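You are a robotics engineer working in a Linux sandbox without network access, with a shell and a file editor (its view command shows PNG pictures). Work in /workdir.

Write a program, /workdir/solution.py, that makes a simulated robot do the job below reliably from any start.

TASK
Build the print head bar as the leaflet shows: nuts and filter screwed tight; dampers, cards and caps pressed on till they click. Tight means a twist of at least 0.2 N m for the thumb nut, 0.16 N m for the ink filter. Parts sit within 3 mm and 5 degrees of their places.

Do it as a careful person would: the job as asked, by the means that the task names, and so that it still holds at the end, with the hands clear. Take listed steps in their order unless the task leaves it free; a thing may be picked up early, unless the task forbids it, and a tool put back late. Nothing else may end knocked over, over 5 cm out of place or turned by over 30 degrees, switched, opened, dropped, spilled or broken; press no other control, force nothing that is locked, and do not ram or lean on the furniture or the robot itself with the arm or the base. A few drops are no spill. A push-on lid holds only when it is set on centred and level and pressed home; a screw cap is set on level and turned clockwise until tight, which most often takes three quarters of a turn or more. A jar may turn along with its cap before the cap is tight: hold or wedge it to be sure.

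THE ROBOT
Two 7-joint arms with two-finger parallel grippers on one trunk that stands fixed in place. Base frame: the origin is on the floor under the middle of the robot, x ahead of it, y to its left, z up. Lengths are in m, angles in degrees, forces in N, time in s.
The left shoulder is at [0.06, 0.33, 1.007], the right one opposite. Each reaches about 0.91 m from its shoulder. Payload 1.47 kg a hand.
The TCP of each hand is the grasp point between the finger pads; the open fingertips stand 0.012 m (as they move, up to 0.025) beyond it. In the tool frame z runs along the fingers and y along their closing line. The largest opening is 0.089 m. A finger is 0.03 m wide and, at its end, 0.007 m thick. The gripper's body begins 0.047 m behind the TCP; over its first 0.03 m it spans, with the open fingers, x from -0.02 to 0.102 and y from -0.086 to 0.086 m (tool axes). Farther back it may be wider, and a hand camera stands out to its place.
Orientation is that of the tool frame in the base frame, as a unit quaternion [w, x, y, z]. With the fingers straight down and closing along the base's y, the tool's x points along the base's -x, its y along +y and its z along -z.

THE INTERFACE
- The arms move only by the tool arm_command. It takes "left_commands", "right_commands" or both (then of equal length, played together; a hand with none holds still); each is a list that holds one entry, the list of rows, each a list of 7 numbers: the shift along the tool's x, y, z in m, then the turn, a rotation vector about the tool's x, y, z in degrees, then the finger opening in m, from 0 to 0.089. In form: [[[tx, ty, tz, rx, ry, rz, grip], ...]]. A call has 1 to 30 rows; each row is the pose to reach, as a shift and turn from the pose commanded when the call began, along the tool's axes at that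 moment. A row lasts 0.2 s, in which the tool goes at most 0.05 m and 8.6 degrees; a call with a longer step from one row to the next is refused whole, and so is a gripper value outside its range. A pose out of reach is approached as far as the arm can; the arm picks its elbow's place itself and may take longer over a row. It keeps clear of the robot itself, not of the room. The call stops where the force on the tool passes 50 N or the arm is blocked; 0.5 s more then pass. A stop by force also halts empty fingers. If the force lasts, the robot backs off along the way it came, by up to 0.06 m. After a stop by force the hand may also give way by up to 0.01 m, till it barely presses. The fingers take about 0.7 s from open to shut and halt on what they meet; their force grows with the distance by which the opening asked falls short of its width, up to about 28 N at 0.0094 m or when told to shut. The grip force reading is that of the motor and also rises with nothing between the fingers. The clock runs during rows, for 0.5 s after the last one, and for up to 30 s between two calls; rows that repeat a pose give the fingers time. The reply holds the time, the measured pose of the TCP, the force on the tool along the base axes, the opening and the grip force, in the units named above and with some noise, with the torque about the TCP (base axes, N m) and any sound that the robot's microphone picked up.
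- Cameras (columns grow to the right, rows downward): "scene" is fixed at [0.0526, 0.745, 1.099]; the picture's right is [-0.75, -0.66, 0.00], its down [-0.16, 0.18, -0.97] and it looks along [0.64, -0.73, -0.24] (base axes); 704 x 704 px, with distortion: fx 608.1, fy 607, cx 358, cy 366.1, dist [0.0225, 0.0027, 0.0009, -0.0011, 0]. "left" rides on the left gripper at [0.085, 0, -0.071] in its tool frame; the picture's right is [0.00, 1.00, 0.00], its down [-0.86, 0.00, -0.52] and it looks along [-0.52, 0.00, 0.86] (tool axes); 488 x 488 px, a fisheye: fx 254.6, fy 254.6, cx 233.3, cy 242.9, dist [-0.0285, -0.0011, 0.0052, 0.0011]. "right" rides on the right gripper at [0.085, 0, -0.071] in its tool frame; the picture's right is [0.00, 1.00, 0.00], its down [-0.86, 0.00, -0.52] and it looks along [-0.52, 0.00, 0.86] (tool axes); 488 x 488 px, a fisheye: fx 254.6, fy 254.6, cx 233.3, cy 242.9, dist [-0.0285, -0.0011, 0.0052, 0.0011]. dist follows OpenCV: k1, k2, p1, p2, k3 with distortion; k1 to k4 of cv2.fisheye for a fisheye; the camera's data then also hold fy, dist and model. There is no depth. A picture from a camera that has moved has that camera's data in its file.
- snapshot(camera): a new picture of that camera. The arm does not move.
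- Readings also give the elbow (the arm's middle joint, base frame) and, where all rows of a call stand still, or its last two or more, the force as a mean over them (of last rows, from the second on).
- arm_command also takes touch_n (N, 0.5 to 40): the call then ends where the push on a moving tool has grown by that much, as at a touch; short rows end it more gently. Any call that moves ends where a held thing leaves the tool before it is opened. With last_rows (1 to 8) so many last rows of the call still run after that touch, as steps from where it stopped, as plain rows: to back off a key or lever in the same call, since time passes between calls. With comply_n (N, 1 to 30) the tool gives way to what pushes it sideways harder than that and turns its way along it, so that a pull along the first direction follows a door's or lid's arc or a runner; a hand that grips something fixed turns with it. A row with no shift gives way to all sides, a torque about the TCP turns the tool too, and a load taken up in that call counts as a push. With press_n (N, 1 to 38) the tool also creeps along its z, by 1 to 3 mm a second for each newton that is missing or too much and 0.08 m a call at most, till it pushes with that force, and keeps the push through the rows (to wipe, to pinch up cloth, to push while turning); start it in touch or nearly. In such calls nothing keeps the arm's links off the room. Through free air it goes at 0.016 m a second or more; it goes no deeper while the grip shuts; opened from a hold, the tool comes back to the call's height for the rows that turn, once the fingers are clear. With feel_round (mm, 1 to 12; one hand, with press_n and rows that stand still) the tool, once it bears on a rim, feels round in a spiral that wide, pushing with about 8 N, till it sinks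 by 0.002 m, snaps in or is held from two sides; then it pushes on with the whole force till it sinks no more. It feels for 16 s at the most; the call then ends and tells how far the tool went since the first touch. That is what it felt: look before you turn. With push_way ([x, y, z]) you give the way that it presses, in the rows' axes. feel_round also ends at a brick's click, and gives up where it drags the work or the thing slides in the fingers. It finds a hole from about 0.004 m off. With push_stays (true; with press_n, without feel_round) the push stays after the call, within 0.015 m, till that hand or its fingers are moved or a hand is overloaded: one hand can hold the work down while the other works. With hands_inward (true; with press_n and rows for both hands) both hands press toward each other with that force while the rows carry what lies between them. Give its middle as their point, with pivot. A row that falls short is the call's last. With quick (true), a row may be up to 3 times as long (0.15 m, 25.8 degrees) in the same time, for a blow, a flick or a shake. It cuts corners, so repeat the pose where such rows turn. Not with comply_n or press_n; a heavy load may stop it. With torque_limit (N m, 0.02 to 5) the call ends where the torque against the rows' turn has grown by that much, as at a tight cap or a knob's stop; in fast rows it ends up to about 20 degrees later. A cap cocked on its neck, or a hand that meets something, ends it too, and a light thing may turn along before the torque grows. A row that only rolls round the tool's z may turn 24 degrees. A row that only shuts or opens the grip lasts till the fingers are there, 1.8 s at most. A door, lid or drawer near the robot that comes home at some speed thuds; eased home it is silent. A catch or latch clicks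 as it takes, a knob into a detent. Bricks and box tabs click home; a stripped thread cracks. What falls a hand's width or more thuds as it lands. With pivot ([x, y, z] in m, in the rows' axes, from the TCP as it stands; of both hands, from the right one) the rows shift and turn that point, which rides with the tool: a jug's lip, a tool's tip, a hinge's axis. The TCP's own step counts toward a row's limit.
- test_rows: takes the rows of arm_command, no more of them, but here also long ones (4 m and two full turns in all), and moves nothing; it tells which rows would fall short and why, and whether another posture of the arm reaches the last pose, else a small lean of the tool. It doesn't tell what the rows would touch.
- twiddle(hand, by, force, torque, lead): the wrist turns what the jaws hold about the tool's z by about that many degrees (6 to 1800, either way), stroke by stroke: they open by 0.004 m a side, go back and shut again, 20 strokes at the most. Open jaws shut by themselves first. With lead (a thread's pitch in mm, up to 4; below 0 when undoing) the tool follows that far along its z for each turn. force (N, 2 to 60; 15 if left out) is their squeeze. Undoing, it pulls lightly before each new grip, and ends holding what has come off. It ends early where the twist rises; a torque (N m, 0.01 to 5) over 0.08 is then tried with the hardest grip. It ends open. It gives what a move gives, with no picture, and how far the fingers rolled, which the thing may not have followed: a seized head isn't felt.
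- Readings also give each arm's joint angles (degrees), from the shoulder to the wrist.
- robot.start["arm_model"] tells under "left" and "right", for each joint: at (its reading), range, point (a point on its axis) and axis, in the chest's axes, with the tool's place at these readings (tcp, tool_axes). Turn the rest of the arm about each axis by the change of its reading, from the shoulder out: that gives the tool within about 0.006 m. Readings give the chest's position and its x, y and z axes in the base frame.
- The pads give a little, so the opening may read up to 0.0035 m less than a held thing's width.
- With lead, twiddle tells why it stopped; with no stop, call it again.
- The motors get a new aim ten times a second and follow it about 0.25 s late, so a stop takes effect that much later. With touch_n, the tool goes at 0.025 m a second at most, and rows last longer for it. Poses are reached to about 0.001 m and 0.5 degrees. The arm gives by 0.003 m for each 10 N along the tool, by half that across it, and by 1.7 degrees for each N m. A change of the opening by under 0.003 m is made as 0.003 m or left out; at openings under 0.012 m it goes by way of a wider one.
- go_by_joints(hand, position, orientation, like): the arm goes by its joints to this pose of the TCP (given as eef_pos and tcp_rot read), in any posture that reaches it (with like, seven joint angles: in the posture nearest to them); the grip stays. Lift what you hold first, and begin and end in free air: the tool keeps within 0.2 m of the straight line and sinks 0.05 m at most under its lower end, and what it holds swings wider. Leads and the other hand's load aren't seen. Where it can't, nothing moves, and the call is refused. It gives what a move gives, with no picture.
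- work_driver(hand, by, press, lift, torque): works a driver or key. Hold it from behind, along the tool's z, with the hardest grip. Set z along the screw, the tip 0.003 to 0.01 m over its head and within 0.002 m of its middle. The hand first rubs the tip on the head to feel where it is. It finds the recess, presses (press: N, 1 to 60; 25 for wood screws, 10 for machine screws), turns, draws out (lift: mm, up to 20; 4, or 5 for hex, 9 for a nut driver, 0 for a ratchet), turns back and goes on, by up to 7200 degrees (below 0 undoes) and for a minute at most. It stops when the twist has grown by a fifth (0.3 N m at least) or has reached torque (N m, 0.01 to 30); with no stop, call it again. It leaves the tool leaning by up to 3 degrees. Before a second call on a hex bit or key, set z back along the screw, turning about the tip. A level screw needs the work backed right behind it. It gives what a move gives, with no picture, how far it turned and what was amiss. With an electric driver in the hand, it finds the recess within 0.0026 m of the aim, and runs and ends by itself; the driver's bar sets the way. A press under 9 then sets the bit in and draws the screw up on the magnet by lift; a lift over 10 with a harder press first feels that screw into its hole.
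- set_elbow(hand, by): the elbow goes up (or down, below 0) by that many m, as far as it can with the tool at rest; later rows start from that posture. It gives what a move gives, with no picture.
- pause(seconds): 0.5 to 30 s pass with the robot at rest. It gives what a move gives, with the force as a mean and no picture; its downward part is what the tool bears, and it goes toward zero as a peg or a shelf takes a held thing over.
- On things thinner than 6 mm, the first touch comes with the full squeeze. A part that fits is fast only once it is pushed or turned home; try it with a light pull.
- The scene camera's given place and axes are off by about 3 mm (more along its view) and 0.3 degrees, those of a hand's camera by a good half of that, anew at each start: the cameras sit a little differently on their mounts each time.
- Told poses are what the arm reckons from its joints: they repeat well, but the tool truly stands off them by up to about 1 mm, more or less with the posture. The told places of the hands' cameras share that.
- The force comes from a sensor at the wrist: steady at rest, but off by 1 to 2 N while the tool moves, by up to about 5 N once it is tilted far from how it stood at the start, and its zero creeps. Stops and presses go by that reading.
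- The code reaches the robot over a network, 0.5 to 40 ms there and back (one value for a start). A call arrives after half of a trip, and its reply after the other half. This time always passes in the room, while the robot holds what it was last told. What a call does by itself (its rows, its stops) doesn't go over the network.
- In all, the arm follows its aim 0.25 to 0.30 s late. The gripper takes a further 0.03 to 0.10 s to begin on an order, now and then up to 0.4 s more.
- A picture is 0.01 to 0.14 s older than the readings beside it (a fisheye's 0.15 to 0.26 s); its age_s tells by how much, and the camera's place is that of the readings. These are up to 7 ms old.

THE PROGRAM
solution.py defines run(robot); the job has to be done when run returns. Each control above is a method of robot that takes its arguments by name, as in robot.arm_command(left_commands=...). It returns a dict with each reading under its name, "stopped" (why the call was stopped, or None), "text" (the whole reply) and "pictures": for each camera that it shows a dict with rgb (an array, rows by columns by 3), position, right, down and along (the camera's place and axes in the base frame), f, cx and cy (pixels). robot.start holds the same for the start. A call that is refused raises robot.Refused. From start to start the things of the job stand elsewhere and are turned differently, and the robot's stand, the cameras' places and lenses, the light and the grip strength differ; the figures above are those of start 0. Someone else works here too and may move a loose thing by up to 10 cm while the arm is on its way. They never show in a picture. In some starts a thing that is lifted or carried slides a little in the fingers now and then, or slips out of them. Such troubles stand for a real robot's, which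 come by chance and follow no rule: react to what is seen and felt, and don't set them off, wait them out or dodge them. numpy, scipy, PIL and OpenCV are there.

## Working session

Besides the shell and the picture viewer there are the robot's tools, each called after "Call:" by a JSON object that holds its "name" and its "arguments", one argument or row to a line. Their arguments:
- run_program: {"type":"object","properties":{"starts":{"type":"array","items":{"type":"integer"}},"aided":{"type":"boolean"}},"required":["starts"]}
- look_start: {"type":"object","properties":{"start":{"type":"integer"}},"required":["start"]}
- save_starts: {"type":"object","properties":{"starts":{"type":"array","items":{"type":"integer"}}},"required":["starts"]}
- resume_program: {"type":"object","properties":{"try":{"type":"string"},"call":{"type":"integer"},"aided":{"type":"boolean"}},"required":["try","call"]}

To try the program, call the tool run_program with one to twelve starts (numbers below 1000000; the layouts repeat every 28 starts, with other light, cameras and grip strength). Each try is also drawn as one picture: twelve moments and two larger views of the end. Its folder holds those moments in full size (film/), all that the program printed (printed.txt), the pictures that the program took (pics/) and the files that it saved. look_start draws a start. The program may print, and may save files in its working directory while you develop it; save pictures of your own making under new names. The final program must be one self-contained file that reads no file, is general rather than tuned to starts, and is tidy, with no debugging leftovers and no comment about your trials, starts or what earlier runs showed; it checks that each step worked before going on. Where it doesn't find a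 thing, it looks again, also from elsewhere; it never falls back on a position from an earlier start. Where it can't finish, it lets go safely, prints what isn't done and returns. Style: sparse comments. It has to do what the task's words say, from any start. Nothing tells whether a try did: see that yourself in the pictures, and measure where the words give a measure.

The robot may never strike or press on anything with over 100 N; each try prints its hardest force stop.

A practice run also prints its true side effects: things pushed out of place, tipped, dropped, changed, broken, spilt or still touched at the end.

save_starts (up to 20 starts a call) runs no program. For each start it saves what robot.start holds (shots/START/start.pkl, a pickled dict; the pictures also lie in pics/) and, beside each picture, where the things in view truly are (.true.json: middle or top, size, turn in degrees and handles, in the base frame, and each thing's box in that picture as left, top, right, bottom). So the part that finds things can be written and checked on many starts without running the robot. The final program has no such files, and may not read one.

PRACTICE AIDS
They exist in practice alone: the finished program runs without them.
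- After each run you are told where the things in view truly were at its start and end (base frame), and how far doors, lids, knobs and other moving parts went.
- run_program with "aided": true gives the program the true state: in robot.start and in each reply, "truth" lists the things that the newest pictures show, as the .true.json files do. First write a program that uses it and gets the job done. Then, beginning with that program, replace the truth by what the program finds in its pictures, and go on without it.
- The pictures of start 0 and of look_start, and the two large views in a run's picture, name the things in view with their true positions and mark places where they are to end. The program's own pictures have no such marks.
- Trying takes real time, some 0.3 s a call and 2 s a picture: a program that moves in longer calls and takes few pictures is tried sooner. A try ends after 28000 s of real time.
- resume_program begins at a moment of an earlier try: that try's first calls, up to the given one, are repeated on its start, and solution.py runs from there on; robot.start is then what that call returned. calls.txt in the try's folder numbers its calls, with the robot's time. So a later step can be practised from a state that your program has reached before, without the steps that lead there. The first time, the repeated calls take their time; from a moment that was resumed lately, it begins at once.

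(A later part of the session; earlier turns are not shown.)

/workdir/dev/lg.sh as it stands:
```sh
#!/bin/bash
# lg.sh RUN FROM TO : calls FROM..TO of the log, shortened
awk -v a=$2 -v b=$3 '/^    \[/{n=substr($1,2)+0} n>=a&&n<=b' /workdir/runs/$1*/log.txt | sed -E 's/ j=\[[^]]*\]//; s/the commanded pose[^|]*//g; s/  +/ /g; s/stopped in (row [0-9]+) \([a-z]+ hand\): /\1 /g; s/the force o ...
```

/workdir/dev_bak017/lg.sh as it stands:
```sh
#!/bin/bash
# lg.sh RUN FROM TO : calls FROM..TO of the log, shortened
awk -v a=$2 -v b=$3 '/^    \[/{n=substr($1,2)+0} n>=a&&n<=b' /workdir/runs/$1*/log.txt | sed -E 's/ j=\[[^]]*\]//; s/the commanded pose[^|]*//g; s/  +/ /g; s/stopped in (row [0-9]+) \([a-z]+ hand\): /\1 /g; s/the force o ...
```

```bash
cd /workdir/dev; python3 sm.py 025 | cut -c1-330
```

```text
# 025_start19
11 card c36 P3.19/30/6 {DROP f=0.5 at [779 -78 835]} <card slipped out fingers c49>
11 card c49 {S12 [891 -71 764] [-0.0 1 0.0] q0.15} {S15 [863 -74 796] [0.0 0.9 -0.1] q0.13} {S18 [864 108 821] [-0.0 0.1 -0.9] q0.09} {S21 [450 -196 789] [-0.4 0.9 -0.1] q0.00} {S24 [876 -191 824] [-0.2 0.0 -0.9] q0.09} {S27 [402 24 751] [0.8 0.4 0.3] q0.01} {S30 [420 -185 799] [0.3 -0.3 -0.8] q0.02} {S33 [854 218 836] [-0.1 -0.
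11 card c333 {S56 [508 89 745] [1 0.0 0.0] q0.94} {S59 [456 57 760] [-0.9 -0.4 0.0] q0.00} {S62 [413 -47 742] [0.4 0.1 0.8] q0.03} {wound [150.3, 22.4, -134.2, 158.1, 32.9, 16.0, -12.6]} {S65 [415 172 785] [0.5 0.8 -0.1] q0.01} {S68 [860 62 796] [-0.0 1 0.0] q0.08} {S71 [866 -73 797] [-0.0 0.9 -0.2] q0.14} {S74 [847 208 836] [0.
12 card c528 P7.04/30/6 {DROP f=0.2 at [770 -231 812]} <card slipped out fingers c542>
12 card c542 {S103 [904 -164 789] [-0.4 0.0 -0.8] q0.14} {S106 [784 -238 746] [-0.7 0.6 -0.0] q0.99} {S109 [784 -238 745] [-0.7 0.6 0] q1.00} {S112 [875 -74 784] [-0.1 0.9 0.0] q0.17} {S115 [415 -175 761] [0.5 -0.8 0.1] q0.02} {wound [-24.2, 35.8, 60.5, 102.0, -34.9, 63.1, -21.6]} {S118 [413 -143 805] [0.9 -0.3 0.0] q0.01} {S121
15 cap c730 P0.0/0/0 <jaws missed blue cap c741>
15 cap c741 P0.0/0/0 {DROP f=0.4 at [616 -275 812]} <blue cap slipped out fingers c757>
15 cap c757 {S155 [615 -276 740] [0.0 0.0 1] q0.63} P0.0/0/0 2.7 snap12N r=1.1
16 cap c790 P0.0/0/0 {DROP f=0.4 at [643 -188 813]} <red cap slipped out fingers c803>
16 cap c803 {S162 [637 -193 748] [-0.4 0.8 0.0] q0.83} {pinch 5.97 w0.017 F tilt 7.5 -63}
16 cap c823 {S165 [565 94 746] [-0.9 0.0 0.1] q0.77} {pinch 0.91 w0.014 T tilt 7.6 -1}
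# 025_start20
17 sens c36 P0.0/0/0 {DROP f=0.0 at [583 -265 812]} <sensor slipped out fingers c49>
17 sens c49 {S12 [583 -264 760] [0 0 1] q0.62} {direct 0.3 0 0} {insp [0.1 0.1 -0.5] [0.4 1.2 -26.7] 0.39} 0.9 r=0.9
18 heat c83 P0.0/0/0 {DROP f=0.7 at [612 -41 834]} <heater slipped out fingers c95>
18 heat c95 {S20 [579 -22 744] [0.1 0.9 0.1] q0.75} {pinch 13.7 w0.045 F tilt 0.0 0} <right hand met something on its way down c113>
18 heat c113 {S23 [437 56 750] [-0.7 -0.6 -0.0] q0.01} {S26 [522 56 745] [0.0 1 0.0] q0.85} {pinch 8.19 w0.015 F tilt 6.5 89}
18 heat c150 {S29 [439 50 763] [-0.8 -0.4 -0.1] q0.02} P0.3/0/0 <heater is not where it was c163>
18 heat c163 {wound [92.9, -7.0, -59.6, 141.6, -45.0, 27.3, 70.4]} {S33 [442 53 770] [-0.8 -0.5 -0.1] q0.02} {S36 [443 58 747] [-0.7 -0.6 -0.0] q0.03} {S39 [431 173 745] [0.0 1 0.0] q0.03} {S42 [433 -47 745] [-0.8 0.5 0.0] q0.02} {S45 [850 46 776] [0.3 0.9 0.0] q0.14} {S48 [843 197 772] [0.8 0.3 0.4] q0.24} {S51 [868 -90 776] [-
18 heat c293 {S72 [496 90 743] [0.9 0.0 0.2] q0.69} {S75 [496 90 744] [0.9 0.0 0.2] q0.71} {pinch 0.73 w0.01 T tilt 5.1 4} {insp [-0.6 -0.6 0.0] [-0.9 1.7 16.3] 0.32} 0.5 r=0.5
19 filt c370 P0.3/0/0 <filter is not where it was c375>
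19 filt c375 {S87 [408 30 770] [-0.8 -0.0 -0.4] q0.03} {S90 [418 34 779] [-0.6 -0.0 -0.7] q0.04} {S93 [424 -107 795] [-0.6 0.3 -0.7] q0.03} {S96 [431 250 814] [-0.6 0.1 -0.7] q0.02} {S99 [853 75 796] [0.6 0.5 -0.5] q0.31} {S102 [852 -70 785] [0.3 0.7 -0.5] q0.18} {S105 [831 208 795] [0.9 0.2 -0.1] q0.15} {S108 [428 -236 757] [-0
19 filt c503 {S126 [490 2 811] [-0.5 -0.1 -0.8] q0.04} {S129 [419 38 790] [-0.4 -0.2 -0.8] q0.04} {S132 [855 69 791] [0.5 0.7 -0.3] q0.29} {S135 [431 -103 813] [-0.6 -0.0 -0.7] q0.03} {S138 [415 252 787] [-0.0 -0.5 -0.8] q0.03} {S141 [859 -70 776] [0.3 0.7 -0.5] q0.17} {S144 [822 141 824] [0.8 -0.5 0.1] q0.24} {S147 [435 -233 75
19 filt c630 {wound [111.9, 24.8, -79.4, 134.8, 26.4, 21.2, 15.2]} {S165 [489 3 812] [-0.4 -0.2 -0.8] q0.03} {S168 [417 35 780] [-0.5 0.0 -0.8] q0.04} {S171 [848 74 797] [0.7 0.5 -0.4] q0.25} {S174 [420 -106 772] [-0.8 0.2 -0.5] q0.02} {S177 [425 252 799] [-0.5 -0.4 -0.7] q0.03} {S180 [861 -71 778] [0.3 0.7 -0.5] q0.17} {wound [
19 filt c759 {wound [74.8, 22.5, -89.5, 119.7, 34.3, 49.5, -32.2]} {S204 [486 1 808] [-0.3 -0.1 -0.9] q0.05} {S207 [417 34 782] [-0.6 -0.1 -0.7] q0.05} {S210 [851 74 797] [0.6 0.5 -0.5] q0.31} {S213 [430 -103 813] [-0.6 -0.0 -0.7] q0.03} {S216 [426 252 800] [-0.6 -0.4 -0.6] q0.03} {wound [120.5, -37.3, -103.2, 113.8, -41.2, 63.6
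19 filt c890 {S243 [493 4 811] [-0.6 -0.3 -0.6] q0.02} {S246 [414 32 776] [-0.7 -0.1 -0.6] q0.05} {S249 [853 74 798] [0.6 0.5 -0.5] q0.30} {S252 [425 -107 803] [-0.5 0.3 -0.7] q0.03} {S255 [418 251 800] [-0.7 -0.1 -0.6] q0.03} {wound [120.1, -38.5, -102.3, 113.8, -42.4, 64.3, -33.9]} {S258 [853 -70 785] [0.3 0.7 -0.5] q0.20} {S2
# 025_start21
 4 brid c123 P0.1/5/0 {DROP f=0.5 at [627 -36 835]} <bridge slipped out fingers c137>
 4 brid c137 {S24 [590 -18 749] [-0.9 0.1 -0.1] q0.95} {S27 [590 -18 749] [-0.9 0.1 -0.0] q1.00} {pinch 1.6 w0.034 T tilt 2.1 80} <jaws missed bridge c161>
 4 brid c161 {S30 [588 53 744] [-0.9 0.1 0.3] q0.89} {S33 [588 51 748] [-0.9 0.1 -0.0] q0.99} {pinch 2.15 w0.034 T tilt 14.7 80} <bridge slipped out fingers c191>
 4 brid c191 {S36 [555 -23 748] [0.8 -0.4 -0.0] q0.99} {S39 [556 -23 748] [0.8 -0.4 -0.0] q0.97} {pinch 0.99 w0.034 T tilt 3.2 63} {refused it found no way there; nothing moved} {refused it found no way there; nothing moved} <left hand missed bridge c234>
 4 brid c234 {S44 [539 2 748] [1 -0 -0] q1.00} {pinch 1.9 w0.034 T tilt 0.2 90} <jaws missed bridge c255>
 4 brid c255 {S47 [547 6 748] [0.9 -0.1 0.0] q1.00} {pinch 2.0 w0.034 T tilt 1.5 84} {refused it found no way there; nothing moved} {refused it found no way there; nothing moved}
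 5 nut c320 P0.0/0/0 {DROP f=0.6 at [630 168 836]} <nut slipped out fingers c332>
 5 nut c332 {S57 [632 171 783] [0.0 -0.1 -0.9] q0.63} {pinch 0.46 w0.013 T tilt 11.2 -66} <jaws missed nut c347>
 5 nut c347 {S60 [634 170 785] [-0.0 -0.1 -0.9] q0.66} {pinch 0.4 w0.013 T tilt 7.9 67} <jaws missed nut c362>
 5 nut c362 {S63 [632 166 786] [0.0 0.0 -0.9] q0.69} {pinch 0.34 w0.013 T tilt 6.0 58} <jaws missed nut c377>
 5 nut c377 {wound [89.8, -4.8, -70.1, 141.4, -38.5, 20.4, 53.0]} {S66 [632 171 785] [0.0 -0.1 -0.9] q0.67} {pinch 0.48 w0.013 T tilt 10.4 -78} <jaws missed nut c394>
 5 nut c394 {S69 [636 167 784] [-0.1 -0 -0.9] q0.62} {pinch 0.16 w0.013 T tilt 8.1 9} <jaws missed nut c409>
 5 nut c409 {S72 [632 170 785] [0.0 -0.1 -0.9] q0.66} {pinch 0.45 w0.013 T tilt 8.4 -59} <jaws missed nut c424>
 6 nut c424 {wound [124.2, 9.9, -102.0, 144.0, -0.8, 14.8, 24.8]} {S75 [627 168 785] [0.3 -0.0 -0.9] q0.64} {pinch 0.36 w0.013 T tilt 4.2 1} <jaws missed nut c441>
 6 nut c441 {S78 [630 163 785] [0.1 0.2 -0.9] q0.70} {pinch 0.5 w0.013 T tilt 15.2 56} <jaws missed nut c456>
 6 nut c456 {S81 [634 170 786] [-0.0 -0.1 -0.9] q0.67} {pinch 0.35 w0.013 T tilt 8.4 58} <jaws missed nut c471>
 6 nut c471 {wound [124.0, 9.3, -101.9, 143.5, -3.2, 15.7, 26.6]} {S84 [632 164 785] [0.0 0.1 -0.9] q0.66} {pinch 0.51 w0.013 T tilt 9.1 67} <jaws missed nut c488>
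 6 nut c488 {S87 [632 172 785] [0.0 -0.2 -0.9] q0.66} {pinch 0.52 w0.013 T tilt 11.7 -69} <jaws missed nut c503>
 6 nut c503 {wound [95.4, -7.6, -76.1, 141.2, -42.5, 21.8, 54.8]} {S90 [630 164 784] [0.1 0.1 -0.9] q0.72} {pinch 0.44 w0.013 T tilt 13.8 41} <jaws missed nut c520>
 6 nut c520 {S93 [631 170 785] [0.1 -0.1 -0.9] q0.68} {pinch 0.4 w0.013 T tilt 9.5 -37} <jaws missed nut c535>
 7 damp c535 {S96 [653 84 770] [-0.0 -0.9 -0.3] q0.00} P1.4/15/-9 {DROP f=0.1 at [635 184 812]} <damper slipped out fingers c556>
 7 damp c556 {wound [108.9, 10.7, -86.0, 140.1, 0.9, 16.5, 24.2]} {S100 [658 150 748] [-0.2 0.9 -0.0] q0.94} {pinch 14.55 w0.027 F tilt 0.0 30}
 7 damp c578 {S103 [548 -11 750] [0.1 0.9 -0.1] q1.00} {pinch 1.76 w0.016 T tilt 9.6 80} <jaws missed damper c594>
 7 damp c594 {wound [93.3, 9.1, -50.9, 131.1, -22.3, 26.7, 62.1]} {S106 [546 -10 751] [0.2 0.9 -0.1] q1.00} {pinch 1.93 w0.016 T tilt 9.9 77} <jaws missed damper c612>
 7 damp c612 {S109 [532 -6 748] [0.2 0.9 -0.0] q0.99} {pinch 1.45 w0.016 T tilt 12.2 76} <damper slipped out fingers c634>
 7 damp c634 {S112 [384 -34 776] [0.9 0.2 0.3] q0.06} {S115 [403 42 752] [0.9 -0.1 -0.0] q0.07} {S118 [559 -222 748] [-0.9 -0.4 0.0] q0.97} {S121 [559 -224 747] [-0.9 -0.3 0.0] q0.97} {pinch 9.7 w0.013 F tilt 11.1 23}
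 7 damp c683 {S124 [563 2 748] [-1 -0.0 -0.0] q0.98} {pinch 1.32 w0.016 T tilt 4.5 1}
 8 damp c722 P1.0/5/-9 {DROP f=0.6 at [650 62 836]} <damper slipped out fingers c735>
 8 damp c735 {S131 [627 131 770] [-0.0 -0.8 -0.5] q0.00} {S134 [853 87 797] [0.4 -0.8 -0.1] q0.15} {S137 [407 38 749] [0.9 0.1 0.0] q0.05} {S140 [856 -9 801] [0.6 -0.6 -0.4] q0.22} {S143 [411 -28 748] [0.8 -0.5 0.0] q0.05} {S146 [849 208 756] [0.9 -0.2 0.3] q0.18} {S149 [422 180 782] [-0.0 1 0.0] q0.02} {wound [120.9, -36.3, -10
# 025_start22
17 sens c36 P0.0/0/0 {DROP f=0.6 at [609 -124 835]} <sensor slipped out fingers c49>
17 sens c49 {S12 [552 -155 747] [0.7 0.7 0.0] q0.97} {S15 [552 -155 745] [0.7 0.6 0.1] q0.98} {pinch 4.75 w0.012 T tilt 22.5 47} {insp [-0.6 -1.0 -0.6] [-3.2 1.5 -1.6] 0.49} 1.8 l=1.9
18 heat c110 P0.0/0/0 {DROP f=0.0 at [581 -275 812]} <heater slipped out fingers c123>
18 heat c123 {S26 [582 -276 759] [0.0 0.0 1] q0.74} {direct 0.0 0 0} {insp [-1.8 0.1 -1.3] [0 -0.8 -10.2] 0.4} 19.9 -1.5 r=-1.5
19 filt c174 P0.0/0/0 {DROP f=0.0 at [527 89 812]} <filter slipped out fingers c188>
19 filt c188 {S35 [533 103 754] [0.3 0.9 -0.0] q0.89} {pinch 0.86 w0.029 T tilt 2.2 69}
11 card c255 P3.16/30/6 {DROP f=0.8 at [746 31 834]} <card slipped out fingers c268>
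11 card c268 {S46 [863 40 798] [-0.0 1 -0.0] q0.15} {S49 [860 60 827] [0.0 -0.0 -1] q0.17} {S52 [861 -45 831] [-0.0 0.1 -0.9] q0.17} {S55 [407 24 754] [0.7 0.6 0.1] q0.01} {S58 [881 145 825] [-0.5 -0.2 -0.7] q0.10} {S61 [401 -19 757] [0.7 -0.6 0.0] q0.02} {S64 [408 167 791] [0.7 0.5 -0.2] q0.02} {S67 [832 -235 863] [0.0 0.2 -0.9
11 card c557 {S90 [543 58 746] [-1 -0 -0.0] q0.97} {S93 [725 65 806] [-0.4 -0.8 -0.2] q0.18} {S96 [399 -28 759] [0.8 -0.3 0.2] q0.02} {S99 [859 48 791] [0.1 0.9 0.1] q0.14} {S102 [434 187 772] [-0.6 -0.5 0.5] q0.03} {pinch 14.48 w0.048 F tilt 0.0 -90} {wound [123.5, -28.4, -109.8, 115.6, -32.1, 57.8, -40.3]} <left hand met somet
11 card c623 {S105 [524 26 746] [0 -1 -0.0] q0.96} {pinch 0.69 w0.036 T tilt 1.0 -90} {refused it found no way there; nothing moved} {refused it found no way there; nothing moved} {insp [0.3 -0.5 -1.4] [0.8 1.9 0.8] 0.25} 11.4 11.3 11.2 11.8 11.4 11.4 11.4 11.5 11.4 {insp [-2.8 0.7 -0.4] [1.3 6.2 -0.3] 0.28} 11.4 11.5 11.5 11.2 
11 card c735 {S117 [508 4 746] [0.8 0.4 -0.0] q0.96} {pinch 0.35 w0.036 T tilt 1.3 27} {insp [0.6 -0.3 -0.1] [-0.8 0.9 0.4] 0.28} 10.5 10.6 10.4 10.5 10.3 10.5 10.7 10.6 10.3 {insp [0.5 0.1 -0.2] [-0.2 1 0.4] 0.29} 10.8 10.8 10.6 10.6 10.6 10.4 10.7 10.9 10.8 <card does not go in c843>
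11 card c843 {S129 [490 -9 746] [0.7 0.6 -0.0] q0.99} {pinch 0.68 w0.036 T tilt 1.7 40} {refused it found no way there; nothing moved} {insp [3.3 -0.7 0.2] [-1.9 -5 1] 0.2} 10.8 11.0 11.0 10.9 10.9 11.0 10.9 11.0 11.0 {insp [1.8 -1.4 0] [-1.5 -1.2 -2.5] 0.26} 10.8 10.9 10.8 10.9 11.0 10.9 10.9 10.9 10.9 <card does not go in c953
# 025_start23
 4 brid c120 P0.2/10/0 {DROP f=0.3 at [585 10 835]} <bridge slipped out fingers c132>
 4 brid c132 {S24 [582 5 747] [-0.9 -0.1 -0.0] q0.93} {S27 [582 4 747] [-0.9 -0.1 -0.0] q1.00} {pinch 2.41 w0.034 T tilt 2.1 -84}
 5 nut c201 P0.0/0/0 {DROP f=0.4 at [612 196 811]} <nut slipped out fingers c214>
 5 nut c214 {S37 [612 190 783] [0.0 0.2 -0.9] q0.66} {pinch 0.69 w0.013 T tilt 15.7 74} <jaws missed nut c229>
 5 nut c229 {S40 [626 263 770] [0.0 0.0 -1] q0.92} {wound [121.7, 21.1, -106.9, 148.3, 43.6, 18.0, -21.2]} {S43 [626 265 770] [0.0 0.0 -1] q0.86} {pinch 0.04 w0.013 T tilt 2.0 0}
 7 damp c352 P1.59/15/-9 {DROP f=0.5 at [689 71 836]} <damper slipped out fingers c365>
 7 damp c365 {S57 [690 80 790] [0.0 0.8 0.4] q0.76} {S60 [690 80 790] [0.0 0.9 0.4] q0.83} {pinch 6.5 w0.016 F tilt 21.9 83}
 7 damp c394 {S63 [548 2 747] [0.9 0.1 0.0] q1.00} {pinch 5.33 w0.016 F tilt 4.2 10}
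 7 damp c415 {wound [90.5, 8.6, -47.9, 131.3, -24.6, 26.5, 65.1]} {S66 [538 1 747] [1 -0.0 0.0] q1.00} {pinch 5.55 w0.016 F tilt 7.4 -1}
 7 damp c438 {S69 [538 3 747] [1 0 -0.0] q1.00} {pinch 1.13 w0.016 T tilt 14.6 0}
 8 damp c507 P1.0/5/-9 {DROP f=0.4 at [691 170 835]} <damper slipped out fingers c520>
 8 damp c520 {S79 [623 120 771] [0.7 0.3 -0.6] q0.00} P1.3/5/-9 2.1 snap16N l=0.9
# 025_start24
17 sens c36 P0.0/0/0 {DROP f=0.1 at [536 -231 812]} <sensor slipped out fingers c49>
17 sens c49 {S12 [435 -146 760] [-0.5 0.7 -0.3] q0.06} P0.3/0/0 <sensor is not where it was c61>
17 sens c61 {S16 [437 -171 757] [-0.7 0.6 -0.0] q0.05} {wound [-39.1, 14.7, 53.1, 119.7, -14.8, 52.5, 92.0]} {S19 [535 -232 760] [-0 -0 1] q0.55} {S22 [535 -232 760] [0.0 -0 1] q0.58} {direct 0.45 0 0} {wound [-47.6, 17.6, 62.6, 120.2, -19.3, 53.2, 95.8]} {insp [0.0 0.3 -0.2] [0.8 2.9 -35.1] 0.42} 2.0 r=2.0
18 heat c117 P0.0/0/0 {DROP f=0.5 at [582 -78 834]} <heater slipped out fingers c129>
18 heat c129 {S30 [580 -84 746] [0.0 -1 0.0] q0.68} {S33 [580 -84 745] [0.0 -1 0.0] q0.73} {pinch 4.97 w0.01 T tilt 23.3 -87} {insp [0.4 -0.9 -0.2] [-3.3 -3.2 25.7] 0.43} 1.3 l=1.3
19 filt c205 P0.0/0/0 {DROP f=0.8 at [616 57 835]} <filter slipped out fingers c219>
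19 filt c219 {S45 [610 61 760] [-0.7 -0.0 0.6] q0.91} {S48 [609 60 759] [-0.7 0.0 0.7] q0.93} {direct 0.9 0 -0.009}
11 card c273 P3.36/30/6 {DROP f=0.7 at [753 -4 836]} <card slipped out fingers c286>
11 card c286 {S55 [881 -26 773] [0.0 1 -0.0] q0.11} {S58 [857 7 801] [0.2 0.9 -0.2] q0.13} {S61 [879 -110 787] [-0.4 -0.0 -0.9] q0.18} {S64 [411 20 756] [0.7 0.6 0] q0.01} {S67 [407 -27 754] [0.7 -0.6 0.1] q0.02} {S70 [851 213 847] [0.1 -0.2 -0.9] q0.09} {S73 [874 -144 794] [-0.6 0.2 -0.7] q0.10} {S76 [468 171 749] [-0.9 0.3 0.0
# 025_start25
 0 head c36 P2.2/40/6 <head slipped out fingers c48>
 0 head c48 {S13 [708 244 748] [0.5 -0.2 0.8] q0.60} {direct 2.1 30 0.009} {insp [-1.2 -0.5 1.4] [-0.7 2.2 0.6] 0.69} 1.8 l=1.7
 4 brid c146 P0.1/5/0 {DROP f=0.3 at [601 55 836]} <bridge slipped out fingers c158>
 4 brid c158 {S30 [572 57 746] [-1 0.0 0] q1.00} {S33 [571 57 747] [-1 0.0 0.0] q0.98} {pinch 1.31 w0.034 T tilt 30.3 -92}
 5 nut c227 P0.0/0/0 <jaws missed nut c237>
 5 nut c237 P0.0/0/0 {DROP f=0.4 at [615 261 812]} <nut slipped out fingers c253>
 5 nut c253 {S45 [523 241 768] [-0.0 -0 -1] q0.97} {S48 [521 241 769] [-0.0 0 -1] q0.89} {wound [117.5, -26.0, -101.0, 122.4, -31.0, 56.6, -36.4]} {S51 [534 171 750] [0.3 0.9 0.0] q0.93} {S54 [534 171 751] [0.3 0.9 0.0] q0.95} {pinch 4.07 w0.013 T tilt 4.0 70}
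 5 nut c320 {pinch 0.02 w0.013 T tilt 0.7 4} <nut slipped out fingers c331>
 5 nut c331 {S60 [491 175 750] [0.3 0.9 0.0] q0.91} {S63 [492 174 751] [0.3 0.9 0.0] q0.97} {pinch 3.47 w0.013 T tilt 25.8 -111} <jaws missed nut c356>
 5 nut c356 {S66 [498 181 750] [0.1 0.9 0.0] q0.96} {pinch 4.66 w0.013 T tilt 4.7 80}
 7 damp c454 P3.49/15/-9 {DROP f=0.5 at [682 64 835]} <damper slipped out fingers c469>
 7 damp c469 {S79 [833 42 797] [0.0 0.8 -0.5] q0.17} {S82 [850 34 761] [0.8 -0.3 0.4] q0.19} {S85 [855 -111 790] [0.3 -0.9 -0.1] q0.26} {S88 [891 -174 754] [0.5 0.8 0.0] q0.37} {S91 [672 107 788] [0.9 -0.3 -0.0] q0.64} {S94 [678 107 776] [0.8 -0.4 0.3] q0.41} {S97 [414 -30 751] [0.8 -0.4 0.1] q0.06} {S100 [831 140 804] [-0.2 -0.
 8 damp c659 P1.0/5/-9 {DROP f=0.4 at [660 231 814]} <damper slipped out fingers c672>
 8 damp c672 {S134 [658 233 739] [0.0 -0.0 1] q0.64} {S137 [822 146 810] [-0.1 -0.9 0.3] q0.21} {S140 [849 31 760] [0.9 -0.0 0.4] q0.28} {S143 [859 21 749] [0.6 -0.1 0.7] q0.25} {S146 [422 184 759] [-0.2 0.9 0.2] q0.04} {wound [131.7, 33.6, -93.9, 142.4, 42.8, 25.5, 5.9]} {S149 [676 109 781] [0.8 -0.5 0.3] q0.74} {S152 [674 107 
 8 damp c744 {S155 [670 104 783] [0.9 -0.2 0.0] q0.47} {pinch 14.54 w0.026 F tilt 0.0 75} <damper is stuck c760>
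 8 damp c760 {S158 [668 104 791] [0.9 -0.2 -0.1] q0.48} {pinch 4.87 w0.016 T tilt 7.0 -12} <fingers met something beside damper c774>
 8 damp c774 {S161 [641 89 763] [-0.0 0.1 0.9] q0.14} {S164 [842 45 772] [0.9 -0.0 0.3] q0.17} {S167 [668 105 785] [0.9 -0.2 0.1] q0.69} {S170 [672 105 778] [0.8 -0.2 0.3] q0.38} {S173 [819 132 808] [0.9 0.2 -0.2] q0.17} {S176 [845 -91 802] [0.2 -0.9 0.0] q0.25} {S179 [423 186 761] [-0.3 0.8 0.4] q0.03} {wound [124.0, -29.6, -10
# 025_start26
17 sens c36 P0.0/0/0 {DROP f=0.6 at [610 -117 835]} <sensor slipped out fingers c49>
17 sens c49 {S12 [603 -137 745] [-0.9 -0.4 0.0] q0.93} {S15 [603 -137 745] [-0.9 -0.4 0.0] q0.93} {pinch 4.2 w0.012 T tilt 6.6 25} {insp [-0.6 -0.5 -2.0] [0.2 -0.3 6.8] 0.46} 20.8 0.2 l=0.2
18 heat c112 P0.0/0/0 {DROP f=0.3 at [589 -150 835]} <heater slipped out fingers c125>
18 heat c125 {S26 [471 -178 783] [-0.3 -0.4 -0.8] q0.00} {S29 [436 -47 747] [-0.8 0.5 0.0] q0.02} {S32 [832 -88 854] [0.3 0.5 -0.7] q0.11} {wound [-57.1, 31.3, 72.2, 114.6, -35.0, 60.0, -38.4]} {S35 [554 -260 747] [0.6 -0.8 0.0] q0.11} {S38 [855 -207 817] [0.1 0.9 -0.1] q0.09} {S41 [435 46 748] [-0.8 -0.5 0.0] q0.01} {S44 [864 1
18 heat c251 {S65 [629 -92 765] [-0.4 -0.7 -0.4] q0.35} {S68 [623 -156 744] [-0.3 0.9 0.1] q0.60} {pinch 3.63 w0.01 T tilt 6.6 -71} <heater slipped out fingers c275>
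18 heat c275 {S71 [558 -280 754] [-0.0 0.9 -0.1] q0.18} {S74 [435 -47 747] [-0.8 0.4 0.1] q0.02} {S77 [849 -61 869] [-0.3 0.5 -0.7] q0.22} {S80 [553 -260 749] [0.5 -0.8 -0.0] q0.14} {S83 [873 -195 796] [-0.3 0.7 0.5] q0.10} {S86 [435 54 747] [-0.6 -0.7 -0] q0.01} P0.0/0/0 <heater is not where it was c335>
18 heat c335 {S90 [483 -159 783] [-0.1 -0.4 -0.9] q0.03} {wound [-28.7, 41.9, 68.5, 101.4, -42.7, 67.0, -17.1]} {S93 [434 -52 745] [-0.7 0.6 0.1] q0.01} {S96 [835 -73 825] [0.2 -0.3 0.9] q0.11} {S99 [553 -260 747] [0.5 -0.8 0] q0.12} {S102 [439 54 750] [-0.7 -0.6 -0.0] q0.01} P0.0/0/0 <heater is not where it was c387>
18 heat c387 {S106 [486 -160 793] [-0.2 -0.5 -0.8] q0.03} {wound [-22.0, 33.6, 57.4, 102.4, -32.4, 61.8, -22.8]} {S109 [434 -50 747] [-0.7 0.6 0.0] q0.02} {S112 [835 -64 833] [0.3 0.8 0.3] q0.11} {S115 [555 -278 748] [0.5 0.8 -0.0] q0.11} {S118 [433 46 746] [-0.9 -0.4 0.1] q0.02} P0.0/0/0 <heater is not where it was c439>
18 heat c439 {S122 [486 -160 796] [-0.1 -0.5 -0.8] q0.01} {S125 [433 -48 746] [-0.8 0.5 0.1] q0.01} {wound [-8.0, 56.5, 55.1, 64.3, -44.5, 79.2, -28.7]} {S128 [852 -61 871] [-0.5 0.4 -0.6] q0.13} {S131 [554 -259 749] [0.3 -0.9 -0.0] q0.15} {S134 [434 48 750] [-0.7 -0.6 0.0] q0.02} P0.0/0/0 <heater is not where it was c491>
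19 filt c491 {S138 [451 1 768] [-0.9 -0.0 -0.3] q0.03} P0.0/0/0
19 filt c514 P0.0/0/0 {DROP f=0.4 at [572 -13 835]} <filter slipped out fingers c528>
19 filt c528 {S143 [561 -35 758] [0.3 0.9 0.0] q0.31} P3.07/0/0 5.1 l=5.1 tw1049T
11 card c561 P3.38/30/6 {DROP f=0.4 at [719 -85 835]} <card slipped out fingers c574>
11 card c574 {S150 [847 4 849] [-0.2 0.1 -0.9] q0.09} {S153 [877 -71 800] [-0.0 0.8 -0.5] q0.13} {S156 [872 82 821] [-0.3 -0.0 -0.9] q0.11} {S159 [690 -66 772] [0.0 1 0] q0.90} {S162 [691 -66 772] [0.0 1 0.0] q0.76} {pinch 1.16 w0.036 T tilt 1.5 86} {refused it found no way there; nothing moved} {refused it found no way there; n
```

```bash
cd /workdir/dev; grep -n "thud\|heard\|sound" /workdir/runs/025_start20/log.txt | cut -c1-260 | head; grep -o "ink filter \[[^]]*\][^;]*" /workdir/runs/025_start20/log.txt | head -20; ./lg.sh 025_start20 108 122 170
```

```text
478:    [370] t=685.3 r p=[526.   89.8 825.2] F=[ 0.4 -0.1  0. ] M=[0.03, 0.07, 0.0] w=39.2 g=0.0 j=[45 39 -3 86  2 55 41]  heard: thud, thud
ink filter [ 654.8 -183.9] 0 q0.97
ink filter [ 653.9 -185.6] -0 q0.97
ink filter [ 655.4 -185.4] 0 q0.93
ink filter [ 654.9 -183.4] 0 q0.97
ink filter [ 653.9 -185.8] 0 q0.92
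ink filter [ 653.5 -184.8] 0 q0.98
ink filter [ 654.3 -182.8] 0 q0.96
ink filter [ 654.8 -184.2] 0 q0.98
ink filter [ 653.5 -186. ] -0 q0.99
ink filter [ 655.  -185.8] -0 q0.96
ink filter [ 655.4 -187.2] -0 q0.81
ink filter [ 654.7 -185. ] 0 q0.93
 [108] t=200.0 r p=[584.1 -1. 765.7] F=[-0.3 0.2 0.5] M=[-0.01, -0.04, -0.01] w=44.6 g=27.9 
 [109] t=201.8 r p=[583.3 -1. 785.7] F=[-0.6 -0.4 -0.3] M=[0.07, -0.1, -0.01] w=44.6 g=27.4 
 [110] t=203.1 r p=[583. -0.8 846.9] F=[-0.5 -0.2 0. ] M=[0.03, -0.07, 0.0] w=44.6 g=28.3 
 [111] t=204.9 r p=[525.9 88.9 847.9] F=[-0.3 -0.4 -0.1] M=[0.07, -0.04, 0.0] w=44.6 g=27.7 
 [112] t=208.4 r p=[527.3 89.3 785.5] F=[-0.2 -0.1 0.6] M=[0.04, 0.01, 0.0] w=44.6 g=28.1 row 15 TOUCH; 
 [113] t=209.8 r p=[527.3 89. 806.1] F=[-0.2 -0.1 0.1] M=[0.03, -0.02, -0.01] w=44.6 g=27.6 
SETBACK the right hand met something on its way down
==== seat 18 ink heater t=209.8
 STATE 113
 [114] t=210.8 r p=[527.8 89.3 835.7] F=[-0.3 -0.5 0.4] M=[0.07, -0.05, -0.01] w=44.6 g=28.2 
 [115] t=211.7 r p=[525.5 88.3 835.4] F=[ 0. -0.2 0.1] M=[0.04, -0.02, -0.01] w=44.6 g=27.8 
 [116] t=214.9 r p=[525.8 90.9 784.2] F=[-0.5 1.7 6.9] M=[-0.09, -0.1, -0.02] w=44.6 g=28.4 
 [117] t=216.1 r p=[525.4 89.4 784.2] F=[ 0.2 -0.1 0.7] M=[0.06, 0.0, 0.01] w=44.6 g=28.2 row 3 TOUCH; 
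 [118] t=217.0 r p=[526.1 88.6 784.1] F=[-0.5 -0.3 0.3] M=[0.06, -0.04, -0.01] w=54.4 g=0.1 
 [119] t=218.8 r p=[526.4 88.9 819.8] F=[-0.5 0. -0.1] M=[0.01, -0.08, -0.01] w=54.4 g=0.2 
 [120] t=219.6 r p=[526.1 88.4 832.7] F=[-0.2 0. -0.1] M=[-0.01, -0.03, -0.01] w=54.4 g=0.0 
 [121] t=223.1 r p=[ 579.9 -400.6 958.4] F=[-0.3 -0.1 0.3] M=[0.03, -0.03, 0.01] w=54.4 g=0.0 
 [122] t=225.6 l p=[524.8 90.8 884.7] F=[ 1.2 -0.5 -0.3] M=[0.07, 0.14, 0.01] w=88.9 g=0.0 
```

```bash
cd /workdir/dev; grep -n "^    \[\|ink filter" /workdir/runs/025_start20/log.txt | grep -B1 "ink filter \[" | grep -o "\[[0-9]*\] picture [0-9]*\|ink filter [^;]*" | tail -4 | tr '\n' ' '; echo; awk '/^    \[/{n=substr($1,2)+0} n>=310&&n<=372' /workdir/runs/025_start20/log.txt | grep -v picture | sed -E 's/ M=\[[^]]*\]//; s/  +/ /g' | cut -c1-150
```

```text
[293] picture 71 ink filter [ 655.4 -187.2] -0 q0.81 [359] picture 85 ink filter [ 654.7 -185. ] 0 q0.93 
 [310] t=582.0 l p=[520.3 90.2 884.9] F=[ 1.3 -0.1 -0.9] w=88.9 g=0.0 j=[ 36 14 -9 113 3 53 -44] 
 [311] t=583.2 l p=[520.3 90.3 885.1] F=[ 1.3 -0.1 -0.9] w=88.9 g=0.0 j=[ 36 14 -9 113 3 52 -44] 
! study ink heater at 0.520,0.091 pics 75: [496. 90. 744.] [0.96 0.05 0.27] q0.71 [0.83 0.72]
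! pinch 0.73 0.01 second True [495. 87.8 766.4] yaw -175.8 tilt 5.1 4
 [313] t=588.1 l p=[495.2 84.5 836. ] F=[ 1.7 -0.5 -0.5] w=18.4 g=0.0 j=[ 50 18 -20 118 2 48 33] 
 [314] t=590.7 l p=[495.1 85.4 794.2] F=[ 0.8 -0.2 -0.3] w=18.4 g=0.1 j=[ 48 23 -18 119 4 42 32] 
 [315] t=593.5 l p=[494.6 87.9 766.2] F=[ 1.2 -0.2 -0.3] w=18.4 g=0.0 j=[ 48 26 -17 120 5 38 32] 
tool off [-0.41 -0.07 0.19] [-0.1 -0.1 -0.1]
 [316] t=594.4 l p=[494.6 87.8 766.1] F=[ 1.1 -0.3 -0.5] w=10.1 g=27.6 j=[ 48 26 -17 120 5 38 32] 
 [317] t=596.2 l p=[494.5 87.9 786.5] F=[ 1. 0. -0.8] w=10.1 g=28.4 j=[ 48 24 -18 119 4 41 32] 
 [318] t=598.5 l p=[494.6 87.7 950.5] F=[ 1.2 -0.1 -0.5] w=10.1 g=27.7 j=[ 49 9 -19 109 -2 65 35] 
 [319] t=599.6 l p=[493.7 88.8 949.4] F=[ 1.2 0.1 -0.7] w=10.1 g=27.8 j=[ 49 0 -18 122 -6 49 35] 
 [320] t=601.7 r p=[ 547.2 -120.1 943.1] F=[ 0. -0.7 0.7] w=88.9 g=0.1 j=[ 79 21 -75 118 66 66 60] 
 [321] t=604.9 l p=[552. 136.2 880.4] F=[ 1.5 0.4 -0.9] w=10.1 g=28.0 j=[-61 45 77 126 -12 32 -75] 
 [322] t=606.7 l p=[552.4 45. 880.7] F=[ 1.6 0.4 -0.8] w=10.1 g=27.8 j=[-44 43 71 122 -12 26 -66] 
 [323] t=608.4 r p=[545.7 -30.4 943.1] F=[-0.2 -0.2 0.6] w=31.0 g=0.2 j=[ 82 25 -69 114 71 62 67] 
 [324] t=609.6 l p=[552.5 45.2 880.8] F=[ 1.7 0.6 -0.6] w=10.1 g=27.7 j=[-44 43 71 122 -12 26 -66] 
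 [326] t=610.9 r p=[545.7 -30.5 943.2] F=[-0.2 -0.2 0.8] w=31.0 g=0.0 j=[ 82 25 -69 114 71 62 67] 
 [328] t=615.1 r p=[550.3 0.1 903.4] F=[ 0.2 -0.6 0.5] w=31.0 g=0.0 j=[ 78 31 -62 112 77 60 65] 
 [329] t=616.3 r p=[550.3 -0.1 903.5] F=[ 0.1 -0.5 0.4] w=31.0 g=0.1 j=[ 78 31 -62 112 77 60 65] 
 [331] t=617.2 r p=[550.2 0. 903.6] F=[-0.4 -0.5 0.7] w=14.8 g=28.0 j=[ 78 31 -62 112 77 61 65] 
 [332] t=618.2 l p=[552.5 45.3 880.9] F=[ 1.5 0.5 -0.5] w=19.4 g=0.1 j=[-44 43 71 122 -12 26 -66] 
 [333] t=622.0 l p=[548.4 165.4 920.2] F=[ 1.7 0.4 -0.4] w=19.4 g=0.2 j=[-70 43 84 125 -11 39 -76] 
 [334] t=624.6 l p=[579.5 400.2 960.3] F=[ 1.4 0.2 -0.6] w=19.4 g=0.1 j=[ -7 1 -2 122 3 42 -11] 
 [335] t=626.0 r p=[550.5 0.6 950.2] F=[ 0.2 -0.5 0.2] w=14.8 g=27.9 j=[ 82 27 -66 110 72 62 70] 
 [336] t=628.2 r p=[550.5 0.3 949.7] F=[0.1 0.4 0. ] w=14.8 g=27.4 j=[ 46 18 -12 99 -3 55 37] 
 [337] t=630.1 r p=[550.4 -0.6 880.4] F=[-0.1 -0.2 0.3] w=14.8 g=27.7 j=[ 46 28 -15 94 8 58 74] 
 [338] t=634.1 l p=[551.3 109.6 848. ] F=[ 1.8 0.3 -0.3] w=19.4 g=0.0 j=[ -2 24 9 118 68 57 -133] 
 [339] t=635.3 r p=[550.2 -0.4 880.5] F=[-0.2 0.1 0.3] w=14.8 g=27.9 j=[ 46 28 -15 94 8 58 74] 
 [341] t=636.5 l p=[551.2 109.6 848. ] F=[ 1.7 0.2 -0.4] w=19.4 g=0.1 j=[ -2 24 9 118 68 57 -133] 
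 [343] t=640.5 l p=[579.2 399.7 959.9] F=[ 1.6 -0.3 -0.3] w=19.4 g=0.0 j=[ -7 1 -1 122 3 43 -10] 
! inspect [-0.66 -0.66 0.01] [-0.9 1.7 16.3] 0.32 [0.82 0.16]
 [344] t=643.3 r p=[631.4 34.8 871.3] F=[-0.2 -0.3 0. ] w=14.8 g=27.8 j=[36 48 -6 62 4 70 31] 
 [345] t=645.0 r p=[631.6 35.1 848.4] F=[-0.2 -0.6 0.5] w=14.8 g=27.6 j=[36 50 -6 64 4 67 30] 
 [346] t=646.3 r p=[631.7 35.1 848.6] F=[-0.3 -0.6 0.5] w=14.8 g=27.9 j=[36 50 -6 64 4 67 30] 
plate [-0.06 0.4 -0.03] [ 0. 0. -0.] 0.9649840057215087
 STATE 347
 [348] t=647.1 r p=[631.6 35.3 848.5] F=[-0.4 -0.5 0.4] w=14.8 g=28.6 j=[36 50 -6 64 4 67 30] 
 [349] t=647.9 r p=[631. 35.3 844.1] F=[ 0.4 -0.6 -0.3] w=14.8 g=28.0 j=[36 50 -6 64 4 66 31] 
 [350] t=648.8 r p=[631.5 35.2 844.6] F=[-0.1 -0.3 0.5] w=14.8 g=27.5 j=[36 50 -6 64 5 67 30] 
 [351] t=654.8 r p=[632.2 35.6 819. ] F=[ 0.4 -1.3 0.8] w=14.8 g=27.9 j=[36 51 -5 65 4 64 30] stopped in row 27 (right hand): the force on the tool ch
hop 0.0 0.0 height 0.5 at [1. 0.1]
final height 0.5
 [352] t=655.7 r p=[632.1 35.6 819. ] F=[-0.1 0.3 0.2] w=20.9 g=0.1 j=[36 51 -5 65 4 64 30] 
 [353] t=657.5 r p=[632.2 35.7 854.3] F=[ 0.2 -0.3 0.2] w=20.9 g=0.0 j=[36 49 -5 63 4 68 30] 
 [354] t=658.7 r p=[632.1 35.7 854.1] F=[ 0.3 -0.3 0.3] w=20.9 g=0.0 j=[36 49 -5 63 4 68 30] 
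seated [0.01 0.21 0.05] [-0. 0. -0.] 1.0 0.98
==== seat 19 ink filter t=658.7
 STATE 355
plan 0.0 0 0 [ 655.4 -187.2 782.5] yaw -180.0 tilt 0.0 0 0.537
 [356] t=660.9 r p=[ 655.7 -188.1 848.5] F=[-0.1 0.3 0.4] w=43.6 g=0.1 j=[20 34 -8 89 5 56 10] 
 [357] t=661.8 r p=[ 656. -186.4 845.4] F=[-0.2 -0.6 0.2] w=43.6 g=0.1 j=[20 35 -8 89 5 56 10] 
 [358] t=663.0 r p=[ 656. -186.6 845.2] F=[ 0. -0.3 0.3] w=43.6 g=0.1 j=[20 35 -8 89 5 56 10] 
 scan: red cap [ 541.9 -175.2] 0 q0.94; ink filter [ 654.7 -185. ] 0 q0.93; driver card [ 721.7 -193.4] 0 q0.84
plan 0.0 0 0 [ 654.7 -185. 782.5] yaw 180.0 tilt 0.0 0 0.537
 [360] t=665.3 r p=[ 654.5 -185. 833. ] F=[ 0. -0.4 -0.1] w=43.6 g=0.0 j=[20 36 -8 90 5 55 11] 
 [361] t=666.8 r p=[ 655. -184.7 814.3] F=[ 0.3 -0.3 0.4] w=43.6 g=0.1 j=[20 37 -7 91 6 52 10] 
 [362] t=669.8 r p=[ 655.1 -185.2 781.9] F=[-0.1 -0.4 0.6] w=43.6 g=0.1 j=[20 40 -7 92 6 48 10] 
tool off [0.36 0.27 0.54] [-0.3 0.3 -0.2]
 [363] t=670.8 r p=[ 655.2 -185.1 781.9] F=[-0.2 -0.4 0.7] w=29.5 g=28.1 j=[20 40 -7 92 6 48 10] 
 [364] t=672.5 r p=[ 654.5 -185.3 802.2] F=[-0.5 -0.5 0.3] w=29.5 g=28.4 j=[20 38 -7 91 5 51 10] 
 [365] t=673.9 r p=[ 654.8 -185.9 863. ] F=[ 0.2 -0.4 -0.4] w=29.5 g=28.3 j=[20 33 -8 89 4 58 11] 
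 [366] t=677.2 r p=[525.5 89.9 863.2] F=[ 0.3 -0.2 0.2] w=29.5 g=27.6 j=[43 36 -2 84 0 60 42] 
 [367] t=680.8 r p=[526.2 89.9 793.4] F=[ 0.4 -0.1 0.2] w=29.5 g=27.3 j=[45 42 -3 87 2 51 41] 
 [368] t=682.6 r p=[526.5 90. 789.9] F=[-0.1 -0.5 0.1] w=29.5 g=28.6 j=[45 42 -3 87 2 51 41] stopped in row 7 (right hand): the force on the tool chan
 [369] t=683.6 r p=[526.5 89.9 789.9] F=[-0.2 -0.5 -0.1] w=39.2 g=0.1 j=[45 42 -3 87 2 51 41] 
 [370] t=685.3 r p=[526. 89.8 825.2] F=[ 0.4 -0.1 0. ] w=39.2 g=0.0 j=[45 39 -3 86 2 55 41] heard: thud, thud
==== seat 19 ink filter t=685.3
 STATE 370
plan 0.3 0 0 [526.3 89.8 782.5] yaw 150.0 tilt 0.0 -30 0.449
 [371] t=686.1 r p=[526.8 89.8 833. ] F=[-0.5 -0.3 0.2] w=39.2 g=0.0 j=[45 38 -3 85 2 56 41] 
 [372] t=689.7 r p=[ 581.6 -399.9 960.3] F=[ 0.5 -0.2 0.8] w=39.2 g=0.1 j=[ 13 2 -22 121 4 43 -11] 
```

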